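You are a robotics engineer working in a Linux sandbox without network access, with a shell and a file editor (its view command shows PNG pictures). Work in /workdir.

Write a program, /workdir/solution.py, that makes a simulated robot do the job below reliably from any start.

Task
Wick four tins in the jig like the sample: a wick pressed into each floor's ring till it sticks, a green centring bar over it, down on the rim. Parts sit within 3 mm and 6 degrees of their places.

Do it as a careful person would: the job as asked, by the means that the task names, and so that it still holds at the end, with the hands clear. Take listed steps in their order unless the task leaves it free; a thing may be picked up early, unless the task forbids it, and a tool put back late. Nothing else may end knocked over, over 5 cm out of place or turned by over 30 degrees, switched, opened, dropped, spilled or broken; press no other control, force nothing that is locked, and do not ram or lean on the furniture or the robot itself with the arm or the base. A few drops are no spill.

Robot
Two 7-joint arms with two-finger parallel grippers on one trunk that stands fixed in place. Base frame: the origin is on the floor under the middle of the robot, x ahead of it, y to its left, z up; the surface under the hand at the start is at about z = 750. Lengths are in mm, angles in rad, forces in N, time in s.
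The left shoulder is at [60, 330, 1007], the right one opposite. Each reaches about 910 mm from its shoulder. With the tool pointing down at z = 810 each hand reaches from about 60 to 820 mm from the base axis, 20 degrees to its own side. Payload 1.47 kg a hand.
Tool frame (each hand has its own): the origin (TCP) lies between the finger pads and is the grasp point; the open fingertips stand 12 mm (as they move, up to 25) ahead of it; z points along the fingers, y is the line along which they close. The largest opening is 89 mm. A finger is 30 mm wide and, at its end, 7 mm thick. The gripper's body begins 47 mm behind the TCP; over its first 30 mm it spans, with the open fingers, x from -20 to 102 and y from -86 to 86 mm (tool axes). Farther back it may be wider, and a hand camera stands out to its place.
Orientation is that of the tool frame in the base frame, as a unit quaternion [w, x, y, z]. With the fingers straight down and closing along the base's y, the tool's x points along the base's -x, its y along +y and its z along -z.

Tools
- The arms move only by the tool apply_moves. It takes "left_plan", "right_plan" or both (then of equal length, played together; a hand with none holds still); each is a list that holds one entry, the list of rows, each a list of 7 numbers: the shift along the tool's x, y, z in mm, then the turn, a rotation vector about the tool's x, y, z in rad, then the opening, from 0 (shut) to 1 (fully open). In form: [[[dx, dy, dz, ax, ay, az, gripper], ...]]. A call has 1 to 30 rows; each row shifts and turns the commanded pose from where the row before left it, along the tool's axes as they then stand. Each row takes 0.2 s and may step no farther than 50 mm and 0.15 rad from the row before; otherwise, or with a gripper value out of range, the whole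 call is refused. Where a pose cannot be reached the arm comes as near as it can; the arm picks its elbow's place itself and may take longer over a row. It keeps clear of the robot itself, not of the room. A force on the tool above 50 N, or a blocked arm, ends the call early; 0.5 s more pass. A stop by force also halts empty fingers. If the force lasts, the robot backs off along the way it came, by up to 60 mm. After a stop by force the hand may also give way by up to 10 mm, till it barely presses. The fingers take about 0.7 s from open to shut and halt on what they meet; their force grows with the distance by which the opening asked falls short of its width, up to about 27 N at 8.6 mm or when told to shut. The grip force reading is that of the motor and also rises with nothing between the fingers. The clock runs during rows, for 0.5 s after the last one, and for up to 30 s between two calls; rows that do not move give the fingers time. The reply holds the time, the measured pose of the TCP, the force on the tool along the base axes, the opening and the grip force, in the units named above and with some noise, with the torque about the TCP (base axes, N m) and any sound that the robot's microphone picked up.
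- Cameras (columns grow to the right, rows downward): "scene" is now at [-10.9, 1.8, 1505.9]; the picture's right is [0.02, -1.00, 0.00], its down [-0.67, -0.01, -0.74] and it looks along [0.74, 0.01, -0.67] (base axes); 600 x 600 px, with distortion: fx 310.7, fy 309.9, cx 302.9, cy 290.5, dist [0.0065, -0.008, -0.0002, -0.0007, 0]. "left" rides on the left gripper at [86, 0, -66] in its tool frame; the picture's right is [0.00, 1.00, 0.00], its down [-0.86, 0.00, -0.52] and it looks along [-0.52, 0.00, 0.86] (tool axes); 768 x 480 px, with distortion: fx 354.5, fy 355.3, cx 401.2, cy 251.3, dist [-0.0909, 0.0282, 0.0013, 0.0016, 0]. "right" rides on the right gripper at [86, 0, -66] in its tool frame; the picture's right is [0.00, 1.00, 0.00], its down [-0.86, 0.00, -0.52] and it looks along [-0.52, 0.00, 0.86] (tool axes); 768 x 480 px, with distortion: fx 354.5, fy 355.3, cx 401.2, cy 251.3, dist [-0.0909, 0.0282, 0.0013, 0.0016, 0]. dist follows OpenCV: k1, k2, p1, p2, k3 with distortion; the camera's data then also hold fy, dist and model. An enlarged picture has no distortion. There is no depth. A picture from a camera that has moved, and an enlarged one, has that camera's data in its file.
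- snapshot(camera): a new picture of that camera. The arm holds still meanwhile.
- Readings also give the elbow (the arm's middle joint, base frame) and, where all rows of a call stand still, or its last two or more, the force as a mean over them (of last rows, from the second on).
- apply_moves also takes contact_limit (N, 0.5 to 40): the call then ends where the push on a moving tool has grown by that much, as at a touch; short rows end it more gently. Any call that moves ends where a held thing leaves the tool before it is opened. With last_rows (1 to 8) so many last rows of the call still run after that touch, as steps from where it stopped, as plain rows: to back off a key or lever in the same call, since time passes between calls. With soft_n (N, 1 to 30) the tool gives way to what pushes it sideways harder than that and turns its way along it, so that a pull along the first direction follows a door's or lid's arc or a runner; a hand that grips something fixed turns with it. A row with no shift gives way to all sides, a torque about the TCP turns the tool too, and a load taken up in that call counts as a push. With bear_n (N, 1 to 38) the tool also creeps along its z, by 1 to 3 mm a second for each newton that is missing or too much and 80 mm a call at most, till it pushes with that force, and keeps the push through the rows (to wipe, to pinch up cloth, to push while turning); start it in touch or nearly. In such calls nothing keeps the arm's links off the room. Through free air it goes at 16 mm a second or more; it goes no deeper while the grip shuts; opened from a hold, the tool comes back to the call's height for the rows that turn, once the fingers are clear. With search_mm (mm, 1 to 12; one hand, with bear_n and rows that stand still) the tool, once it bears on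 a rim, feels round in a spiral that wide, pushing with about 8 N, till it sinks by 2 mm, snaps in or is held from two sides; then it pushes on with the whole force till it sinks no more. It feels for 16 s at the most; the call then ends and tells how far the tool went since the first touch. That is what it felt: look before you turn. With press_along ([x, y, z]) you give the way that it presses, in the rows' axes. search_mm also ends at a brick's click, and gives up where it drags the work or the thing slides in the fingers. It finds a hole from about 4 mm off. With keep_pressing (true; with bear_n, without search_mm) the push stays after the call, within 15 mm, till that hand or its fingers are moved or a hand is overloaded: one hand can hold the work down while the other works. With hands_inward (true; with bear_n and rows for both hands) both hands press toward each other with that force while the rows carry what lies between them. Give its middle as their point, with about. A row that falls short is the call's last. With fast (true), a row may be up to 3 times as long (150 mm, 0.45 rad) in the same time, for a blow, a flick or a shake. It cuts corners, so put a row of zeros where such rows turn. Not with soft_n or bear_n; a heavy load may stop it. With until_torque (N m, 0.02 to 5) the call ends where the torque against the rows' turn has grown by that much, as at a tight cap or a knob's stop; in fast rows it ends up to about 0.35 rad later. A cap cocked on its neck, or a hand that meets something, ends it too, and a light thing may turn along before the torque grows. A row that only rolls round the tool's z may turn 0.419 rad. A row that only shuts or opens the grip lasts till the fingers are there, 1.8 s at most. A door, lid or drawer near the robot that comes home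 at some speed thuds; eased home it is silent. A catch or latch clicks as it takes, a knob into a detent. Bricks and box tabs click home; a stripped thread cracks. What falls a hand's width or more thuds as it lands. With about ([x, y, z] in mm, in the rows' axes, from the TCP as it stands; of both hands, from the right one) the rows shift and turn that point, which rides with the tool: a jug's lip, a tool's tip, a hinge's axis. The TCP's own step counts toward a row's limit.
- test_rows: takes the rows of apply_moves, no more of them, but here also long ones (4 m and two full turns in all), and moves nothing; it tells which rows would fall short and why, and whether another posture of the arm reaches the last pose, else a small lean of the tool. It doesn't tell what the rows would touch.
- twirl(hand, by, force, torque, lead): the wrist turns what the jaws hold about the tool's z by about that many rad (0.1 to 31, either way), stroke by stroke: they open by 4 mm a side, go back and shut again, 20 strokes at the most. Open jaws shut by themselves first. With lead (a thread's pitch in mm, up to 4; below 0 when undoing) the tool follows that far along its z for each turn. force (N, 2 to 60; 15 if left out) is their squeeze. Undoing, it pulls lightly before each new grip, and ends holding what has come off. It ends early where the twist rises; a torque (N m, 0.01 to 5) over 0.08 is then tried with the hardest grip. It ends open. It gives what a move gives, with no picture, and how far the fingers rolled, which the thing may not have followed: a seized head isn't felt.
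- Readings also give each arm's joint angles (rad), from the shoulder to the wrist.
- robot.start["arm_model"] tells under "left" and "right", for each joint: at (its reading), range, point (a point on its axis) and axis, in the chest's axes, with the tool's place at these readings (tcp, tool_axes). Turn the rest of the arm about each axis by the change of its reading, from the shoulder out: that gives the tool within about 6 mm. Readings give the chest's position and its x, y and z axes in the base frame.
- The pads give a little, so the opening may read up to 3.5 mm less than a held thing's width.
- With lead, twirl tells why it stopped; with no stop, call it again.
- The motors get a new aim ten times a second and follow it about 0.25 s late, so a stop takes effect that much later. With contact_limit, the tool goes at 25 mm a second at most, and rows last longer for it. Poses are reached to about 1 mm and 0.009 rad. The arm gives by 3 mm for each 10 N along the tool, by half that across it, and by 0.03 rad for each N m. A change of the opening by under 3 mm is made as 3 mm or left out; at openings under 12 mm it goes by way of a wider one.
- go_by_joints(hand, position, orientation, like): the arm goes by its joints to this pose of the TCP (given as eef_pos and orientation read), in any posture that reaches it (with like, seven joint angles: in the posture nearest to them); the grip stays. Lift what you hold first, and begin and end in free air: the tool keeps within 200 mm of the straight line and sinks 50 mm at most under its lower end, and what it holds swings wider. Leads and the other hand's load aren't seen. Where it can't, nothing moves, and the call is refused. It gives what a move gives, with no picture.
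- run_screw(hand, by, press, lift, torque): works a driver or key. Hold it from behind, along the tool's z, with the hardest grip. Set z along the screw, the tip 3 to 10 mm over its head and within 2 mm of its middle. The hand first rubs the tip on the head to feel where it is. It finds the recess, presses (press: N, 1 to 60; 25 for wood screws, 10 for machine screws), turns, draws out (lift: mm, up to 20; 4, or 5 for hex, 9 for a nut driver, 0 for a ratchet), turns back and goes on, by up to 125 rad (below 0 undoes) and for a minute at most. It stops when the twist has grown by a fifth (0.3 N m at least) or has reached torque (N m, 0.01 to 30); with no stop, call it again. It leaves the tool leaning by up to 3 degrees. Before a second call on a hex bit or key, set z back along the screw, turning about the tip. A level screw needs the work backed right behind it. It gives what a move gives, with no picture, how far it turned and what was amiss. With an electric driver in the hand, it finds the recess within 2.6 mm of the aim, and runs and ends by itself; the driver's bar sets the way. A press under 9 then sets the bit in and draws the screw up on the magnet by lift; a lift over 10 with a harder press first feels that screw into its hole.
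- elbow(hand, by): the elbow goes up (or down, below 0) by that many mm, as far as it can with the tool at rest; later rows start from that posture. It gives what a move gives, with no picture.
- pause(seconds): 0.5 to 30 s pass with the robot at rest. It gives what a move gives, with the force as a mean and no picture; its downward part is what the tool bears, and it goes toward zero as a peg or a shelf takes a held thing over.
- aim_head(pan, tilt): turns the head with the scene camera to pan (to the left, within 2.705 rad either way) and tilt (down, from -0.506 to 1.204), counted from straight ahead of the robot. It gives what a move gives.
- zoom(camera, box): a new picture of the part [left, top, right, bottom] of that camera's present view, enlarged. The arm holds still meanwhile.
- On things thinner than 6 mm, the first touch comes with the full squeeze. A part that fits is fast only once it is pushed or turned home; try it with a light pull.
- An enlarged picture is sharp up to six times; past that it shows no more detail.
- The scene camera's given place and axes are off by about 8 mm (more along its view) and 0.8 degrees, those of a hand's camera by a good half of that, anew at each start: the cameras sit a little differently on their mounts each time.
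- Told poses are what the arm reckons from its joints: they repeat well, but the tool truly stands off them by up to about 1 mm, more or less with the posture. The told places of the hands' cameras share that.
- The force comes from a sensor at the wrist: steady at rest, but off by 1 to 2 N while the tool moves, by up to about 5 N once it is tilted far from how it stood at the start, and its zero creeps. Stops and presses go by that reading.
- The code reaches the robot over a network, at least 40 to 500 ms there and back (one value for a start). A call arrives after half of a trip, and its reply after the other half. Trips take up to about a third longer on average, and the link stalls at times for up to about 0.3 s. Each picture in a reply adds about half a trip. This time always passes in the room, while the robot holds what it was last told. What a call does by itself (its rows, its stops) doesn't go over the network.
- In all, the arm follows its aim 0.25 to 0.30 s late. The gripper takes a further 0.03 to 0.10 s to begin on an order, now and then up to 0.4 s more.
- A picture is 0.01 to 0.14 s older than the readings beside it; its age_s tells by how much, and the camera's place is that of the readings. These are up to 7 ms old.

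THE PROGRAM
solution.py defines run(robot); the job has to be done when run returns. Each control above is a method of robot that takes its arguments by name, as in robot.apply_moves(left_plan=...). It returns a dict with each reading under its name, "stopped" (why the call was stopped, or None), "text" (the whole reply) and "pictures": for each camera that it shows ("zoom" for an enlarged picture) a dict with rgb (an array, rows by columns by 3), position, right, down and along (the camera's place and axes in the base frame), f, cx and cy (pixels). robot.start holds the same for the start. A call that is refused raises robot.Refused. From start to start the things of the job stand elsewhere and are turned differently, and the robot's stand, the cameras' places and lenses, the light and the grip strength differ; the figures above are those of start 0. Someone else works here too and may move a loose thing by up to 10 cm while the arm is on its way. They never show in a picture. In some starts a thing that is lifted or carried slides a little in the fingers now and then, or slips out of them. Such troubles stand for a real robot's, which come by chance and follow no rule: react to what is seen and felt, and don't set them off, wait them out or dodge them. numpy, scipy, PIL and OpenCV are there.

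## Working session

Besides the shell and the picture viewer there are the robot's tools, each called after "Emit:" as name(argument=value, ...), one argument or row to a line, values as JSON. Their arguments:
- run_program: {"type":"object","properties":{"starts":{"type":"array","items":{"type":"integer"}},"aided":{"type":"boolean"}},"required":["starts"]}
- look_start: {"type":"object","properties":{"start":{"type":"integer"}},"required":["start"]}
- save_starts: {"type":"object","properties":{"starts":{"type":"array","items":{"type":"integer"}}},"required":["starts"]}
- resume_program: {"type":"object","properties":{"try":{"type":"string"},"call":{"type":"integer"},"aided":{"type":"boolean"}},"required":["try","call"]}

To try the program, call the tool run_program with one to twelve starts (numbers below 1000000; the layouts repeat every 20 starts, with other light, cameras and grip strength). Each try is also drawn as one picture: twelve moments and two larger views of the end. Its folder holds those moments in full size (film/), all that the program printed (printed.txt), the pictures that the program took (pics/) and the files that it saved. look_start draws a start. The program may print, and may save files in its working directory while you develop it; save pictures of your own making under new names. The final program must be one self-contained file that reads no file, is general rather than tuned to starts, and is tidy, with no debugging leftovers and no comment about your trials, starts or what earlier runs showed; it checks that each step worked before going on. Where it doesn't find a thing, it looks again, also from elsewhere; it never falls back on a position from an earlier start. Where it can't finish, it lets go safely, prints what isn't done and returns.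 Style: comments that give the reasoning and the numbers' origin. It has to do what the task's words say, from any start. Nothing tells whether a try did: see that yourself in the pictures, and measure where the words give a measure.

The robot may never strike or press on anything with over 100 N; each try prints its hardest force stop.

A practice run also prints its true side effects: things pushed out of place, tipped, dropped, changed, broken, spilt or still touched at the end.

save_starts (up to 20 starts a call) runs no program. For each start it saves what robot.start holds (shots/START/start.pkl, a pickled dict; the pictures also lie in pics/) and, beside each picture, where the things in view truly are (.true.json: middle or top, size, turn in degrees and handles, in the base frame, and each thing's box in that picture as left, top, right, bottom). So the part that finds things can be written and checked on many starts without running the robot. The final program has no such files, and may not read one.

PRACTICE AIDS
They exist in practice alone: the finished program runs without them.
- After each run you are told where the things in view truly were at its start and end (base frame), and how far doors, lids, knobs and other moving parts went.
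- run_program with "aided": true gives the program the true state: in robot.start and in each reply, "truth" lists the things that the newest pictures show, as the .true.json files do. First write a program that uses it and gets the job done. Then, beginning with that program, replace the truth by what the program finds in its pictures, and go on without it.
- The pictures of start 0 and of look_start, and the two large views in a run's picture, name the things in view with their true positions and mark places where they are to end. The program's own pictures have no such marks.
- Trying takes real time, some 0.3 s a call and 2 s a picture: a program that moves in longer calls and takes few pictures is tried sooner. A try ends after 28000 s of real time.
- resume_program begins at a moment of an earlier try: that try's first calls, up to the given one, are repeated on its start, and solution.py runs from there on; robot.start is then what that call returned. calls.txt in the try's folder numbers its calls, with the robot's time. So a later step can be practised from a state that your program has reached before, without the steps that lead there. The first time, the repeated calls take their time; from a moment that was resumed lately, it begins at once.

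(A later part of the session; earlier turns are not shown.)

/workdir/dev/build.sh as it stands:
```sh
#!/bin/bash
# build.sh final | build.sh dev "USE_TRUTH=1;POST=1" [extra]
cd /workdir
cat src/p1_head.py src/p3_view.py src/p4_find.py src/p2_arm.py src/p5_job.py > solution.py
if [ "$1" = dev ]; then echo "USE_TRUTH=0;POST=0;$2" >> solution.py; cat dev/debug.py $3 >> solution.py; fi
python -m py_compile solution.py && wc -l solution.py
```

View /workdir/pics/a.png

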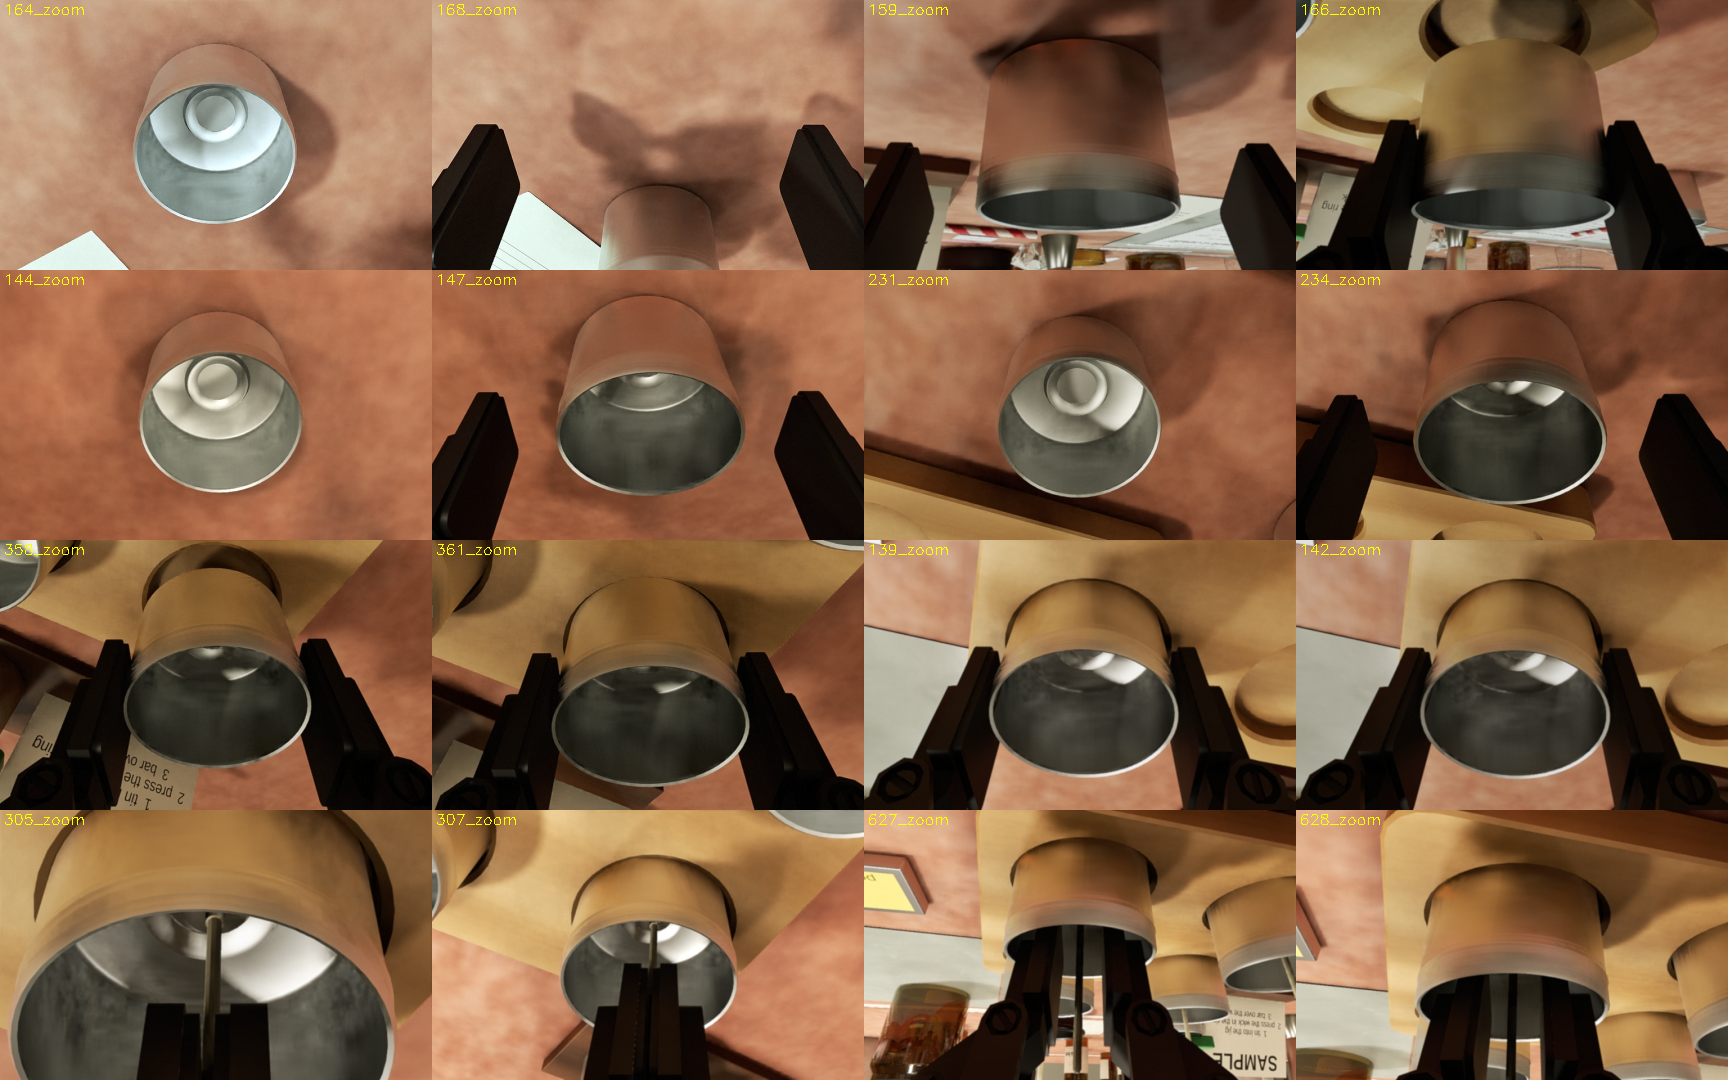

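```bash
cd /workdir; python - <<'E'
import re,glob,numpy as np,collections
d=collections.defaultdict(list)
for r in sorted(glob.glob('runs/07[45]_*/log.txt')):
    s=collections.defaultdict(list)
    for l in open(r):
        m=re.match(r'(measure tin [a-z ]+|sight tin) \(.*sup=([\d.]+)',l)
        if m: s[m.group(1)].append(float(m.group(2))); d[m.group(1)].append(float(m.group(2)))
    print(r[5:-8],{k.replace('measure tin ',''):(min(v),float(np.median(v).round(2))) for k,v in s.items()})
for k,v in d.items(): print(k,len(v),np.percentile(v,[0,2,10,50]).round(2))
E
cp solution.py /tmp/final_c2.py; dev/build.sh dev ""
```

```text
074_start120 {'where it was': (0.87, 0.94), 'between the fingers': (0.84, 0.98), 'in its pocket': (0.53, 0.9), 'in its place': (0.92, 0.98), 'sight tin': (0.69, 0.83)}
074_start201 {'where it was': (0.48, 0.98), 'between the fingers': (0.37, 0.96), 'in its pocket': (0.74, 0.97), 'in its place': (0.97, 1.0), 'sight tin': (0.75, 0.97)}
074_start706 {'where it was': (0.83, 0.94), 'between the fingers': (0.82, 0.91), 'in its pocket': (0.78, 0.92), 'in its place': (0.83, 0.91), 'sight tin': (0.76, 0.92)}
075_start1009 {'where it was': (0.89, 0.94), 'between the fingers': (0.59, 0.94), 'in its pocket': (0.63, 0.86), 'in its place': (0.91, 0.94), 'sight tin': (0.36, 0.88)}
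075_start1110 {'where it was': (0.96, 0.98), 'between the fingers': (0.85, 0.89), 'in its pocket': (0.55, 0.89), 'in its place': (0.98, 1.0), 'sight tin': (0.8, 0.94)}
075_start120 {'where it was': (0.9, 0.96), 'between the fingers': (0.85, 0.98), 'in its pocket': (0.47, 0.89), 'in its place': (0.92, 1.0), 'sight tin': (0.64, 0.82)}
075_start1211 {'where it was': (0.94, 0.98), 'between the fingers': (0.87, 0.96), 'in its pocket': (0.68, 0.92), 'in its place': (0.92, 0.94), 'sight tin': (0.78, 0.92)}
075_start1313 {'where it was': (0.87, 0.98), 'between the fingers': (0.94, 0.96), 'in its pocket': (0.78, 0.95), 'in its place': (0.97, 1.0), 'sight tin': (0.75, 0.9)}
075_start1414 {'where it was': (0.99, 1.0), 'between the fingers': (0.93, 0.96), 'in its pocket': (0.76, 0.98), 'in its place': (0.94, 1.0), 'sight tin': (0.86, 0.98)}
measure tin where it was 40 [0.48 0.75 0.87 0.98]
measure tin between the fingers 38 [0.37 0.53 0.85 0.96]
measure tin in its pocket 356 [0.47 0.65 0.78 0.92]
measure tin in its place 36 [0.83 0.86 0.92 0.98]
sight tin 229 [0.36 0.69 0.78 0.92]
1868 solution.py
```

Emit:
run_program(
  starts=[2714,2820,2309],
  aided=true,
)

```text
start 2714: the program ran to its end; ended at 951 s after 761 calls; force stops 0; side effects: none; picture: runs/080_start2714/film.png
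truly, at the start (base frame, mm): wicking jig middle [515.0, 140.0, 761.0], turned -90.0 degrees; candle tin middle [539.0, 349.0, 771.0], turned 141.0 degrees; tabbed wick middle [488.0, 1.0, 796.0], turned -76.0 degrees; centring bar middle [335.0, 20.0, 758.0], turned 40.0 degrees; candle tin middle [362.0, 157.0, 771.0], turned 0.0 degrees; tabbed wick middle [498.0, -36.0, 796.0], turned -76.0 degrees; centring bar middle [382.0, -44.0, 758.0], turned -11.0 degrees; candle tin middle [496.0, 503.0, 771.0], turned -163.0 degrees; tabbed wick middle [507.0, -73.0, 796.0], turned -76.0 degrees; centring bar middle [400.0, -117.0, 758.0], turned 3.0 degrees; candle tin middle [393.0, 307.0, 771.0], turned -145.0 degrees; tabbed wick middle [516.0, -110.0, 796.0], turned -76.0 degrees; centring bar middle [520.0, -184.0, 758.0], turned -28.0 degrees; wick plate middle [499.0, -55.0, 754.0], turned -76.0 degrees; metal sheet middle [729.0, -138.0, 751.0], turned -93.0 degrees
truly, at the end (base frame, mm): wicking jig middle [504.0, 133.0, 761.0], turned -88.0 degrees; candle tin middle [454.0, 179.0, 783.0], turned 122.0 degrees; centring bar middle [550.0, 182.0, 806.0], turned 92.0 degrees; candle tin middle [457.0, 84.0, 783.0], turned -2.0 degrees; tabbed wick middle [454.0, 180.0, 803.0], turned -130.0 degrees; centring bar middle [454.0, 180.0, 806.0], turned 91.0 degrees; candle tin middle [549.0, 182.0, 783.0], turned 154.0 degrees; tabbed wick middle [553.0, 87.0, 803.0], turned -144.0 degrees; centring bar middle [552.0, 88.0, 806.0], turned 92.0 degrees; candle tin middle [552.0, 87.0, 783.0], turned -166.0 degrees; tabbed wick middle [458.0, 84.0, 803.0], turned -54.0 degrees; centring bar middle [458.0, 84.0, 806.0], turned 91.0 degrees; wick plate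 middle [499.0, -55.0, 754.0], turned -76.0 degrees; metal sheet middle [729.0, -138.0, 751.0], turned -93.0 degrees; candle jar middle [789.0, -51.0, 798.0], turned -20.0 degrees; sample board middle [686.0, 155.0, 793.0], turned -95.0 degrees
truly, parts that move: spray button slides from 0 (shut) to 4 (open) mm: -0 at the start, -0 to -0 on the way, -0 at the end
Looking again: the tin is off its place.
All four tins are wicked.
presses  cp cp 1+ 2- 2+ 3+ 4- 4+ |1- 1+ |2+ cp |3+ |4+ t 951.1 cpu 146

start 2820: the program ran to its end; ended at 790 s after 677 calls; force stops 0; side effects: none; picture: runs/080_start2820/film.png
truly, at the start (base frame, mm): wicking jig middle [640.0, 64.0, 761.0], turned 88.0 degrees; candle tin middle [636.0, 417.0, 771.0], turned 94.0 degrees; tabbed wick middle [645.0, -91.0, 796.0], turned -88.0 degrees; centring bar middle [461.0, -145.0, 758.0], turned 171.0 degrees; candle tin middle [478.0, 111.0, 771.0], turned 57.0 degrees; tabbed wick middle [647.0, -129.0, 796.0], turned -88.0 degrees; centring bar middle [472.0, -35.0, 758.0], turned -126.0 degrees; candle tin middle [517.0, 328.0, 771.0], turned 172.0 degrees; tabbed wick middle [648.0, -167.0, 796.0], turned -88.0 degrees; centring bar middle [564.0, -127.0, 758.0], turned 89.0 degrees; candle tin middle [504.0, 221.0, 771.0], turned -168.0 degrees; tabbed wick middle [649.0, -205.0, 796.0], turned -88.0 degrees; centring bar middle [565.0, -260.0, 758.0], turned 82.0 degrees; wick plate middle [644.0, -148.0, 754.0], turned -88.0 degrees
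truly, at the end (base frame, mm): wicking jig middle [640.0, 64.0, 761.0], turned 88.0 degrees; candle tin middle [689.0, 110.0, 783.0], turned 71.0 degrees; tabbed wick middle [689.0, 109.0, 803.0], turned -59.0 degrees; centring bar middle [685.0, 15.0, 806.0], turned -91.0 degrees; candle tin middle [590.0, 18.0, 783.0], turned 51.0 degrees; centring bar middle [690.0, 110.0, 806.0], turned -90.0 degrees; candle tin middle [594.0, 113.0, 783.0], turned 152.0 degrees; tabbed wick middle [685.0, 14.0, 803.0], turned -61.0 degrees; centring bar middle [594.0, 113.0, 806.0], turned 89.0 degrees; candle tin middle [685.0, 15.0, 783.0], turned 176.0 degrees; tabbed wick middle [590.0, 18.0, 803.0], turned -53.0 degrees; centring bar middle [590.0, 17.0, 806.0], turned 89.0 degrees; wick plate middle [644.0, -148.0, 754.0], turned -88.0 degrees; metal sheet middle [829.0, -188.0, 751.0], turned -93.0 degrees; candle jar middle [889.0, -101.0, 798.0], turned -20.0 degrees
All four tins are wicked.
presses  cp cp 1+ 2+ 3+ cp 4- 4- 4+ cp |1- 1- 1+ |2- 2+ |3+ |4- 4+ t 789.7 cpu 90

start 2309: the program ran to its end; ended at 762 s after 663 calls; force stops 0; side effects: none; picture: runs/080_start2309/film.png
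truly, at the start (base frame, mm): wicking jig middle [569.0, 148.0, 761.0], turned 171.0 degrees; candle tin middle [566.0, 308.0, 771.0], turned -92.0 degrees; tabbed wick middle [675.0, -19.0, 796.0], turned -88.0 degrees; centring bar middle [570.0, -31.0, 758.0], turned 105.0 degrees; candle tin middle [545.0, 412.0, 771.0], turned -118.0 degrees; tabbed wick middle [676.0, -57.0, 796.0], turned -88.0 degrees; centring bar middle [596.0, -129.0, 758.0], turned 127.0 degrees; candle tin middle [673.0, 344.0, 771.0], turned 138.0 degrees; tabbed wick middle [677.0, -95.0, 796.0], turned -88.0 degrees; centring bar middle [526.0, -155.0, 758.0], turned -68.0 degrees; candle tin middle [647.0, 483.0, 771.0], turned 18.0 degrees; tabbed wick middle [678.0, -133.0, 796.0], turned -88.0 degrees; centring bar middle [660.0, -196.0, 758.0], turned -172.0 degrees; wick plate middle [673.0, -76.0, 754.0], turned -88.0 degrees; sample board middle [799.0, 222.0, 793.0], turned -91.0 degrees
truly, at the end (base frame, mm): wicking jig middle [568.0, 148.0, 761.0], turned 171.0 degrees; candle tin middle [514.0, 108.0, 783.0], turned -109.0 degrees; tabbed wick middle [623.0, 186.0, 803.0], turned -52.0 degrees; centring bar middle [624.0, 186.0, 806.0], turned 81.0 degrees; candle tin middle [607.0, 93.0, 783.0], turned -156.0 degrees; centring bar middle [530.0, 202.0, 806.0], turned 81.0 degrees; candle tin middle [529.0, 202.0, 783.0], turned 149.0 degrees; tabbed wick middle [608.0, 93.0, 803.0], turned -67.0 degrees; centring bar middle [608.0, 93.0, 806.0], turned -100.0 degrees; candle tin middle [623.0, 187.0, 783.0], turned -6.0 degrees; tabbed wick middle [515.0, 108.0, 803.0], turned -52.0 degrees; centring bar middle [515.0, 109.0, 806.0], turned 81.0 degrees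; wick plate middle [673.0, -75.0, 754.0], turned -88.0 degrees; metal sheet middle [879.0, -138.0, 751.0], turned -93.0 degrees; candle jar middle [939.0, -51.0, 798.0], turned -20.0 degrees
truly, parts that move: spray button slides from 0 (shut) to 4 (open) mm: -0 at the start, -0 to -0 on the way, -0 at the end
Looking again: the tin is not seen in the fingers.
All four tins are wicked.
presses  cp cp 1+ 2+ 3+ 4+ cp |1+ |2+ |3+ |4+ t 761.4 cpu 110
```

```bash
cd /workdir; wc -l solution.py dev/cand2.py; ls runs | tail -8; for r in runs/080_*; do echo "== $r"; ls $r | head; cat $r/printed.txt | head -30; done
```

```text
  1868 solution.py
  1707 dev/cand2.py
  3575 total
079_start2714
079_start2820
079_start2901
079_start3005
079_start3119
080_start2309
080_start2714
080_start2820
== runs/080_start2309
calls.txt
film
film.png
log.txt
meta.jsonl
pics
printed.txt
solution.py
Looking again: the tin is not seen in the fingers.
All four tins are wicked.
presses  cp cp 1+ 2+ 3+ 4+ cp |1+ |2+ |3+ |4+ t 761.4 cpu 110
== runs/080_start2714
calls.txt
film
film.png
log.txt
meta.jsonl
pics
printed.txt
solution.py
Looking again: the tin is off its place.
All four tins are wicked.
presses  cp cp 1+ 2- 2+ 3+ 4- 4+ |1- 1+ |2+ cp |3+ |4+ t 951.1 cpu 146
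== runs/080_start2820
calls.txt
film
film.png
log.txt
meta.jsonl
pics
printed.txt
solution.py
All four tins are wicked.
presses  cp cp 1+ 2+ 3+ cp 4- 4- 4+ cp |1- 1- 1+ |2- 2+ |3+ |4- 4+ t 789.7 cpu 90
```

```bash
cd /workdir; cat dev/build.sh; diff -r src dev/src_c2 && echo same; wc -l src/*
```

```text
#!/bin/bash
# build.sh final | build.sh dev "USE_TRUTH=1;POST=1" [extra]
cd /workdir
cat src/p1_head.py src/p3_view.py src/p4_find.py src/p2_arm.py src/p5_job.py > solution.py
if [ "$1" = dev ]; then echo "USE_TRUTH=0;POST=0;$2" >> solution.py; cat dev/debug.py $3 >> solution.py; fi
python -m py_compile solution.py && wc -l solution.py
same
  173 src/p1_head.py
  243 src/p2_arm.py
  296 src/p3_view.py
  259 src/p4_find.py
  736 src/p5_job.py
 1707 total
```

```bash
cd /workdir; cat src/p1_head.py; cat src/p3_view.py
```

```text
"""Wick four candle tins: tins into the jig, a wick stuck in each ring, a bar over each wick.

The left arm does the work, since it reaches all four pockets; the right arm only brings over
what lies out of the left's reach. Everything is found with the hand cameras. Lengths are in mm
and angles in rad, in the base frame unless said otherwise.
"""
from collections import namedtuple
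from contextlib import suppress
from functools import cached_property, lru_cache, partial
from itertools import combinations, product
from operator import itemgetter

import cv2
import numpy as np
from scipy import ndimage
from scipy.signal import fftconvolve
from scipy.spatial.transform import Rotation

# Sizes of the parts, as measured in pictures. Heights count from each part's own foot.
TABLE = 750.                                # first guess; the jig's top then gives the real level
JIG_HALF, JIG_TOP, POCKET_FLOOR = 92.5, 22., 12.
POCKET_PITCH, BORE, MOUTH, CHAMFER = 95., 30., 31.9, 2.6
TIN_RADIUS, RIM_RADIUS, TIN_HEIGHT, TIN_FLOOR = 29., 28.5, 42., 3.
WICK_LENGTH, STICK_WIDTH, TAB_RADIUS, TAB_TOP, PLATE_TOP = 76., 2.4, 6.9, 1.5, 8.
BAR_HALF, BAR_SIDE, BAR_TOP, BAR_HOLE, BAR_FUNNEL = 38., 9., 16., 2.75, 7.3
BOSS_HALF, BOSS = 25.5, 6.                  # the step under the bar that drops inside the rim

# spacing: the least between two of a kind; play: how far off its place one may sit; topple: the
# tilt from which it still falls back upright; pinches: heights at which it may be held, the best
# first; width: the opening read on it; jaws: the opening to come in with; turn: the hand's turn
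# that suits it.
Kind = namedtuple('Kind', 'name height spacing play topple pinches width jaws turn')
TIN = Kind('tin', TIN_HEIGHT, 45., 3., .42, (28.,), 58., 89., .8)
WICK = Kind('wick', WICK_LENGTH, 14., 2., .2, (47., 66., 28.), 2.4, 22., .8)    # at 47 the tips clear the rim
BAR = Kind('bar', BAR_TOP, 17., 2.7, .42, (), 18., 44., 1.9)
ORDER = TIN, WICK, BAR
TALLEST = 100.                              # over the table: wicks in their tins, and the sample's
SPARE = 20.                                 # under a carried part, which may slide down in the grip
PINCH = 18.                                 # ahead of the TCP, 6 mm short of the fingertips

X, Y, UP = np.eye(3)
CAMERA = np.array([86., 0., -66.])          # in the tool frame
STRAIGHT_DOWN = -.54                        # the lean at which the hand camera looks straight down


class Mishap(Exception):
    """A step did not go as planned: look again, then try again."""


class FellShort(Mishap):
    """A joint came to its end."""


# ---------------------------------------------------------------------------------- geometry

def rot(v):
    return Rotation.from_rotvec(v).as_matrix()


def rotvec(R):
    return Rotation.from_matrix(R).as_rotvec()


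def unit(v):
    return v / np.maximum(np.linalg.norm(v, axis=-1, keepdims=True), 1e-9)


def wrap(angle, period=2 * np.pi):
    return (angle + period / 2) % period - period / 2


def heading(angle):
    return np.array([np.cos(angle), np.sin(angle), 0.])


def bearing(v):
    return np.arctan2(v[1], v[0])


def at(p, z):
    return np.array([p[0], p[1], z], float)


def apart(a, b):
    """Distance in plan."""
    return np.hypot(a[0] - b[0], a[1] - b[1])


def swing_onto(a, b):
    """The least rotation that takes the unit vector a to b."""
    axis = np.cross(a, b)
    return rot(unit(axis) * np.arctan2(np.linalg.norm(axis), a @ b))


def attitude(yaw, lean=0.):
    """Tool axes. At yaw 0 the camera is on the robot's side; a positive lean dips that side."""
    return rot(yaw * UP) @ np.diag([-1., 1., -1.]) @ rot(-lean * Y)


def yaw_and_lean(R):
    yaw = np.arctan2(-R[0, 1], R[1, 1])
    return yaw, np.arctan2(R[:, 2] @ heading(yaw), -R[2, 2])


class Pose:
    """A frame. A part's lies in the middle of its foot, with z its axis and x along a bar."""

    def __init__(self, p, R=np.eye(3)):
        self.p, self.R = np.asarray(p, float), R

    def __call__(self, points):
        return self.p + np.asarray(points) @ self.R.T

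    def __mul__(self, other):
        return Pose(self(other.p), self.R @ other.R)

    def inverse(self):
        return Pose(-self.R.T @ self.p, self.R.T)

    def moved(self, shift, turn=(0., 0., 0.), pivot=None):
        pivot, Q = self.p if pivot is None else pivot, rot(turn)
        return Pose(pivot + Q @ (self.p - pivot) + shift, Q @ self.R)

    @property
    def yaw(self):
        return bearing(self.R[:, 0])

    @property
    def tilt(self):
        return np.arccos(np.clip(self.R[2, 2], -1, 1))


@lru_cache
def finger_boxes(opening):
    """Corners of three boxes per finger in the tool frame: 30 mm wide and 7 mm thick at the end, as
    the robot's data say, and thicker farther back. The tips advance as the jaws shut."""
    tip, w = np.interp(opening, [0, 18, 58, 75, 89], [24.5, 25.4, 21.5, 17.5, 12.5]), opening / 2
    spans = [((-15, 15), (w, w + 7.5), (tip - 22, tip)),
             ((-15, 15), (w, w + 15), (tip - 48, tip - 8)),
             ((-20, 20), (w - 4, w + 32), (-60, tip - 42))]
    return [np.array(list(product(*span))) * [1, side, 1] for span in spans for side in (1, -1)]


@lru_cache
def hull_points(kind):
    """Points round a part, in its own frame."""
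    ring = np.array([heading(a) for a in np.arange(12) * np.pi / 6])
    if kind is TIN:
        return np.concatenate([TIN_RADIUS * ring + z * UP for z in (0, TIN_HEIGHT)] + [[0 * UP]])
    if kind is WICK:
        return np.concatenate([TAB_RADIUS * ring, np.linspace(0, WICK_LENGTH, 8)[:, None] * UP])
    sides = (-BAR_SIDE, BAR_SIDE)
    return np.array([*product(np.linspace(-BAR_HALF, BAR_HALF, 7), sides, (BOSS, BAR_TOP)),
                     *product(np.linspace(-BOSS_HALF, BOSS_HALF, 5), sides, [0])])


class Part:
    def __init__(self, kind, pose, score=1.):
        self.kind, self.pose, self.score = kind, pose, score

    @property
    def points(self):
        return self.pose(hull_points(self.kind))

    @property
    def middle(self):
        return self.pose(self.kind.height / 2 * UP)

    @property
    def lies_flat(self):
        return self.kind is WICK and self.pose.tilt > 1.4


# ------------------------------------------------------------------------- measuring by edges

# Colours are handled as logarithms, so that a step across an edge does not depend on the light:
# brightness, red over blue (table and wood against metal), green over the other two.
LIGHT, WARM, LIME = np.eye(3)
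ANY = np.full(3, np.nan)                    # an edge of whatever colours
PAIR = np.zeros(3)                          # two such edges, a wick's stick apart

Edges = namedtuple('Edges', 'points out along cue')     # cue: what may rise outward across the edge


class View:
    """A hand camera's picture. `fix` corrects the camera's seat: shift and turn, in tool axes."""

    def __init__(self, picture, tool, opening, fix):
        self.told, self.tool, self.rims = picture, tool, []
        smooth = cv2.GaussianBlur(picture['rgb'].astype(np.float32), (0, 0), .7)
        r, g, b = np.log(smooth + 12).transpose(2, 0, 1)        # 12 keeps the darks' grain small
        self.colour = np.dstack([(r + g + b) / 3, r - b, 2 * g - r - b])
        self.clear = np.zeros(r.shape, np.uint8)
        self.clear[2:-2, 2:-2] = 1
        self.correct(fix)
        margin = 1. if np.any(fix) else 5.
        for box in finger_boxes(opening):
            self.hide(tool(box + margin * np.sign(box - box.mean(0))))

    def correct(self, fix):
        told, R = self.told, self.tool.R
        self.origin = np.asarray(told['position']) + R @ fix[:3]
        self.axes = np.array([told['right'], told['down'], told['along']]) @ rot(R @ fix[3:]).T

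    def hide(self, points):
        """Leaves out of account what the hull of these points covers."""
        corners = np.clip(self.project(points), -1e4, 1e4).astype(np.int32)
        cv2.fillConvexPoly(self.clear, cv2.convexHull(corners), 0)

    def project(self, points):
        told = self.told
        q = (points - self.origin) @ self.axes.T
        depth = np.maximum(q[..., 2], 1.)
        x, y = q[..., 0] / depth, q[..., 1] / depth
        if told.get('dist') is not None:
            k1, k2, p1, p2, k3 = told['dist']
            r2 = np.minimum(x * x + y * y, 2.5)         # the lens model ends with the picture
            k = 1 + r2 * (k1 + r2 * (k2 + r2 * k3))
            x, y = (x * k + 2 * p1 * x * y + p2 * (r2 + 2 * x * x),
                    y * k + p1 * (r2 + 2 * y * y) + 2 * p2 * x * y)
        return np.stack([told['f'] * x + told['cx'], told.get('fy', told['f']) * y + told['cy']], -1)

    def rays(self, uv):
        told = self.told
        lens = np.array([[told['f'], 0, told['cx']], [0, told.get('fy', told['f']), told['cy']], [0, 0, 1]])
        flat = cv2.undistortPoints(uv[:, None].astype(float), lens, np.array(told['dist'], float))[:, 0]
        return np.c_[flat, np.ones(len(uv))] @ self.axes

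    @cached_property
    def lines(self):
        """Thin cream lines: per pixel a vector of their contrast, at twice their angle."""
        total = 0
        for angle in np.arange(8) * np.pi / 8:
            left, right = (self.colour - cv2.warpAffine(self.colour, np.c_[np.eye(2), 3 * heading(angle + side)[:2]],
                                                        self.clear.shape[::-1], borderMode=cv2.BORDER_REPLICATE)
                           for side in (np.pi / 2, -np.pi / 2))
            total += np.sqrt(np.maximum(np.sum(left * right, 2), 0))[..., None] * heading(2 * angle)[:2] / 2
        light, warm, lime = self.colour.transpose(2, 0, 1)
        cream = (light > 4.5) & (np.abs(warm - .4) < .36) & (np.abs(lime - .25) < .35)
        return cv2.GaussianBlur((total * cream[..., None]).astype(np.float32), (0, 0), .8)

    def read(self, image, uv):
        return cv2.remap(image, uv.astype(np.float32), None, cv2.INTER_LINEAR, borderMode=cv2.BORDER_REPLICATE)

    def pixels(self, uv):
        """Colours at a 2-D array of picture positions, and whether each is in sight."""
        return self.read(self.colour, uv), self.read(self.clear, uv) > 0

    def sample(self, points):
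        return self.pixels(self.project(points))

    def sees(self, point):
        return self.sample(point[None, None])[1].all()

    def behind_wall(self, points):
        """Whether the line of sight crosses the wall of one of the upright tins in `rims`."""
        hidden, sight = np.zeros(points.shape[:-1], bool), self.origin - points
        for rim in self.rims:
            low = (points - rim)[..., :2]
            way = sight[..., :2] * np.maximum(rim[2] - points[..., 2:], 0) / sight[..., 2:]
            share = np.clip(-np.sum(low * way, -1) / (np.sum(way * way, -1) + 1e-9), 0, 1)[..., None]
            ends, nearest = np.linalg.norm([low, low + way], axis=-1), np.linalg.norm(low + share * way, axis=-1)
            hidden |= (nearest < RIM_RADIUS) & (ends.max(0) > RIM_RADIUS)
        return hidden

    def pixel_size(self, points):
        return np.maximum((points - self.origin) @ self.axes[2], 40.) / self.told['f']


def circle(centre, radius, cue, n=60):
    out = np.array([heading(a) for a in np.arange(n) * 2 * np.pi / n])
    return Edges(centre + radius * out, out, np.cross(UP, out), np.tile(cue, (n, 1)))


def straight(middle, out, along, spots, cue):
    return Edges(middle + np.outer(spots, along), *(np.tile(v, (len(spots), 1)) for v in (out, along, cue)))


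def join(parts):
    return Edges(*(np.concatenate(column) for column in zip(*parts)))


def placed(outline, pose, eye):
    """The outline of a thing at this pose, in the base frame."""
    edges = outline(pose.inverse()(eye))
    return Edges(pose(edges.points), edges.out @ pose.R.T, edges.along @ pose.R.T, edges.cue)


def only(edges, mask):
    return Edges(*(column[mask] for column in edges))


def facing(edges, eye):
    """Per edge point, the slope by which the eye lies outward of it."""
    sight = eye - edges.points
    return np.sum(sight * edges.out, 1) / np.maximum(sight[:, 2], 1.)


# Each outline gives a part's visible edges in its own frame, for an eye in that frame.

def pocket_centres():
    return np.array([[x, y, 0.] for x, y in product((1, -1), repeat=2)]) * POCKET_PITCH / 2


def jig_outline(eye, mouths=True, filled=(False,) * 4):
    """The jig's frame is in the middle of its top. Only edges that face away are crisp, but
    a pocket with a tin in it has a dark mouth all round, and no bore to be seen."""
    parts = []
    for k, (centre, full) in enumerate(zip(pocket_centres(), filled)):
        out, along = heading(k * np.pi / 2), heading((k + 1) * np.pi / 2)
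        side = straight(out * JIG_HALF, out, along, np.linspace(-72, 72, 24), -LIME)
        bore, mouth = circle(centre - CHAMFER * UP, BORE, LIGHT, 48), circle(centre, MOUTH, LIGHT, 48)
        parts += [only(side, facing(side, eye) < 0), only(bore, (facing(bore, eye) < .7) & (not full)),
                  only(mouth, (facing(mouth, eye) < .3) & mouths | full)]
    return join(parts)


def jig_outline_with(tins, jig):
    filled = [any(apart(centre, tin.pose.p) < 10 for tin in tins) for centre in jig(pocket_centres())]
    return partial(jig_outline, filled=filled)


def mouth_outline(eye):
    """A pocket with a tin in it, from the middle of its floor: the near side shows as a dark arc."""
    mouth = circle((JIG_TOP - POCKET_FLOOR) * UP, MOUTH, LIGHT, 120)
    return only(mouth, mouth.out @ unit(at(eye, 0)) > .1)


def tin_outline(eye):
    return circle(TIN_HEIGHT * UP, RIM_RADIUS, WARM, 90)


def far_rim_outline(eye):
    """From afar, the lower edge of the grey lip would be taken for the rim's near side."""
    rim = tin_outline(eye)
    return only(rim, facing(rim, eye) < .25)


def shaft_outline(eye, start=52.):
    """The stick's sides from `start` up. Over 52 mm neither a tin nor a bar hides them."""
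    return straight(0 * UP, unit(np.cross(UP, eye)), UP, np.linspace(start, WICK_LENGTH - 4, 30), PAIR)


def stick_outline(eye, start=52.):
    near, side = unit(at(eye, 0)), unit(np.cross(UP, eye))
    tip = straight(WICK_LENGTH * UP - STICK_WIDTH / 2 * near, UP - near, side, np.linspace(-.5, .5, 12), ANY)
    return join([shaft_outline(eye, start), tip])


def wick_outline(eye):
    """The tab's near side is left out: there its thickness shows as a second edge."""
    tab = circle(TAB_TOP * UP, TAB_RADIUS, ANY)
    return join([only(tab, tab.out @ unit(at(eye, 0)) < .4), stick_outline(eye, 12.)])


def bar_outline(eye):
    """The silhouette, clear of its round corners, and the hole or the funnel that is in sight."""
    blur = .002 * np.linalg.norm(eye)           # what is dark shows smaller by most of a pixel
    cue = LIGHT + LIME * (unit(eye)[2] > .87)           # within 30 degrees one may see through the hole
    holes = circle(BAR_TOP * UP, BAR_HOLE - blur, cue, 48), circle(0 * UP, BAR_FUNNEL - blur, LIGHT, 48)
    parts = [hole for hole, way in zip(holes, (UP, -UP)) if unit(eye) @ way > .5]
    half = np.array([BAR_HALF, BAR_SIDE, (BAR_TOP - BOSS) / 2])
    for k, s, t in product((0, 1), (1, -1), (1, -1)):
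        a, b, along = s * (Y, X)[k], t * UP, (X, Y)[k]
        centre = (BAR_TOP + BOSS) / 2 * UP + (half - .3 - blur * (t < 0)) * (a + b)     # .3: chamfer
        if ((eye - centre) @ a > 0) != ((eye - centre) @ b > 0):
            edge = straight(centre, a + b, along, np.arange(4 - half[k], half[k] - 3.9, (2.5, 1)[k]), -LIME)
            past_boss = np.abs(edge.points[:, 0]) - BOSS_HALF
            edge.points[(past_boss < 0) & (t < 0), 2] -= BOSS
            parts.append(only(edge, np.abs(past_boss) > 2))
    return join(parts)


OUTLINES = {TIN: tin_outline, WICK: wick_outline, BAR: bar_outline}
FAR_OUTLINES = {**OUTLINES, TIN: far_rim_outline}


def find_edges(view, pose, edges, reach):
    """Seeks the strongest colour step within `reach` mm across each edge point."""
    points = pose(edges.points)
    uv = view.project(points)
    tangent = unit(view.project(pose(edges.points + .1 * edges.along)) - uv)
    normal = np.stack([tangent[:, 1], -tangent[:, 0]], 1)
    normal *= np.sign(np.sum(normal * (view.project(pose(edges.points + .1 * edges.out)) - uv), 1))[:, None]
    size = view.pixel_size(points)[:, None]
    n, stick = int(np.clip(reach / size.mean(), 2, 80)) + 1, np.round(STICK_WIDTH / size).astype(int)
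    offsets = np.arange(-2 * n - stick.max() - 4, 2 * n + stick.max() + 5) / 2      # in pixels
    spots = uv[:, None] + offsets[:, None] * normal[:, None]
    clear = view.pixels(spots)[1]
    profile = np.mean([view.pixels(spots + k * tangent[:, None])[0] for k in (-1.5, 0, 1.5)], 0)
    slope = 2 * ndimage.gaussian_filter1d(profile, 1.6, axis=1, order=1)
    rise, steep = np.max(slope * edges.cue[:, None], 2), np.linalg.norm(slope, axis=2)
    left, right = (np.take_along_axis(steep, (np.arange(len(offsets)) + k) % len(offsets), 1) for k in (-stick, stick))
    rise = np.where(edges.cue.any(1)[:, None], np.where(np.isnan(rise), steep, rise), np.sqrt(left * right))
    rise *= ndimage.minimum_filter1d(clear, 5, axis=1)
    peak = rise * (rise >= ndimage.maximum_filter1d(rise, 3, axis=1)) * (np.abs(offsets) <= n)
    best = np.clip(np.argmax(peak * (1 - .5 * (offsets / (n + 2)) ** 2), 1), 1, len(offsets) - 2)
    rows = np.arange(len(points))
    a, b, c = (rise[rows, best + k] for k in (-1, 0, 1))
    shift = offsets[best] + np.clip(.25 * (a - c) / np.minimum(a - 2 * b + c, -1e-9), -.5, .5)
    seen = clear[:, len(offsets) // 2] & ~view.behind_wall(points)
    weight = np.clip(peak[rows, best] / .04 - .25, 0, 1) * seen     # grain stays under 0.01 a pixel
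    return uv + shift[:, None] * normal, normal * size, weight, seen


def fit(views, outline, place, spread, reaches):
    """Moves place(x) till the outline lies on the pictures' edges, seeking in ever narrower bands.

    `spread` says how far each unknown may be expected to be from zero. Gives x and the support:
    the share of the outline in sight that found an edge. Stray edges make up less than 0.3.
    """
    spread = np.asarray(spread, float)
    x = np.zeros(len(spread))
    for reach in reaches:
        pose = place(x)
        edges = [outline(pose.inverse()(view.origin)) for view in views]
        found = [find_edges(view, pose, e, reach) for view, e in zip(views, edges)]
        weight, seen = (np.concatenate([f[k] for f in found]) for k in (2, 3))

        def gaps(x):
            pose = place(x)
            return np.concatenate([np.sum((view.project(pose(e.points)) - f[0]) * f[1], 1)
                                   for view, e, f in zip(views, edges, found)])

        scale = max(reach / 5, .15)
        for widen in (3, 2, 1, 1, 1, 1):        # Gauss-Newton, false edges weighed down by degrees
            gap = gaps(x)
            J = np.stack([(gaps(x + d) - gap) * 1e3 for d in np.diag(spread * 1e-3)], 1)
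            w = weight / (1 + (gap / (scale * widen)) ** 2) / (4 * scale) ** 2
            x = x - spread * np.linalg.solve(J.T @ (J * w[:, None]) + np.eye(len(x)),
                                             J.T @ (w * gap) + x / spread)
    pixel = np.mean([np.linalg.norm(f[1][0]) for f in found])
    tolerance = max(.35, 1.2 * pixel) + .6 * (len(views) > 1)   # the arm's postures disagree a little
    return x, np.sum(weight * (np.abs(gaps(x)) < tolerance)) / max(seen.sum(), .4 * len(seen))


def fit_flat(views, outline, pose, reaches=(5., 2.5, 1.)):
    """Fits a thing that stands level at a known height."""
    def place(x):
        return pose.moved(at(x, 0), x[2] * UP)
    x, support = fit(views, outline, place, [5, 5, .1], reaches)
    return place(x), support


def fit_free(views, outline, pose, reaches=(5., 2.5, 1.)):
    def place(x):
        return pose.moved(x[:3], x[3:])
    x, support = fit(views, outline, place, [5, 5, 5, .15, .15, .15], reaches)
    return place(x), support


def calibrate(views, jig, doubt):
    """Fits the jig and the camera's seat together, to views taken with the hand turned all round.

    The seat is off by some 5 mm and half a degree. The faint mouths of the pockets join in only
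    at the end, lest they be taken for the bores next to them.
    """
    fix = np.zeros(6)
    for mouths, reaches in ((False, (12., 8., 5., 3.)), (True, (1.5, 1., .7))):
        def place(x):
            for view in views:
                view.correct(fix + x[4:])
            return jig.moved(x[:3], x[3] * UP)
        x, support = fit(views, lambda eye: jig_outline(eye, mouths), place,
                         [doubt, doubt, doubt / 3, doubt / 200, 5, 5, 5, .01, .01, .01], reaches)
        jig, fix = place(x), fix + x[4:]
    return jig, fix, support
```

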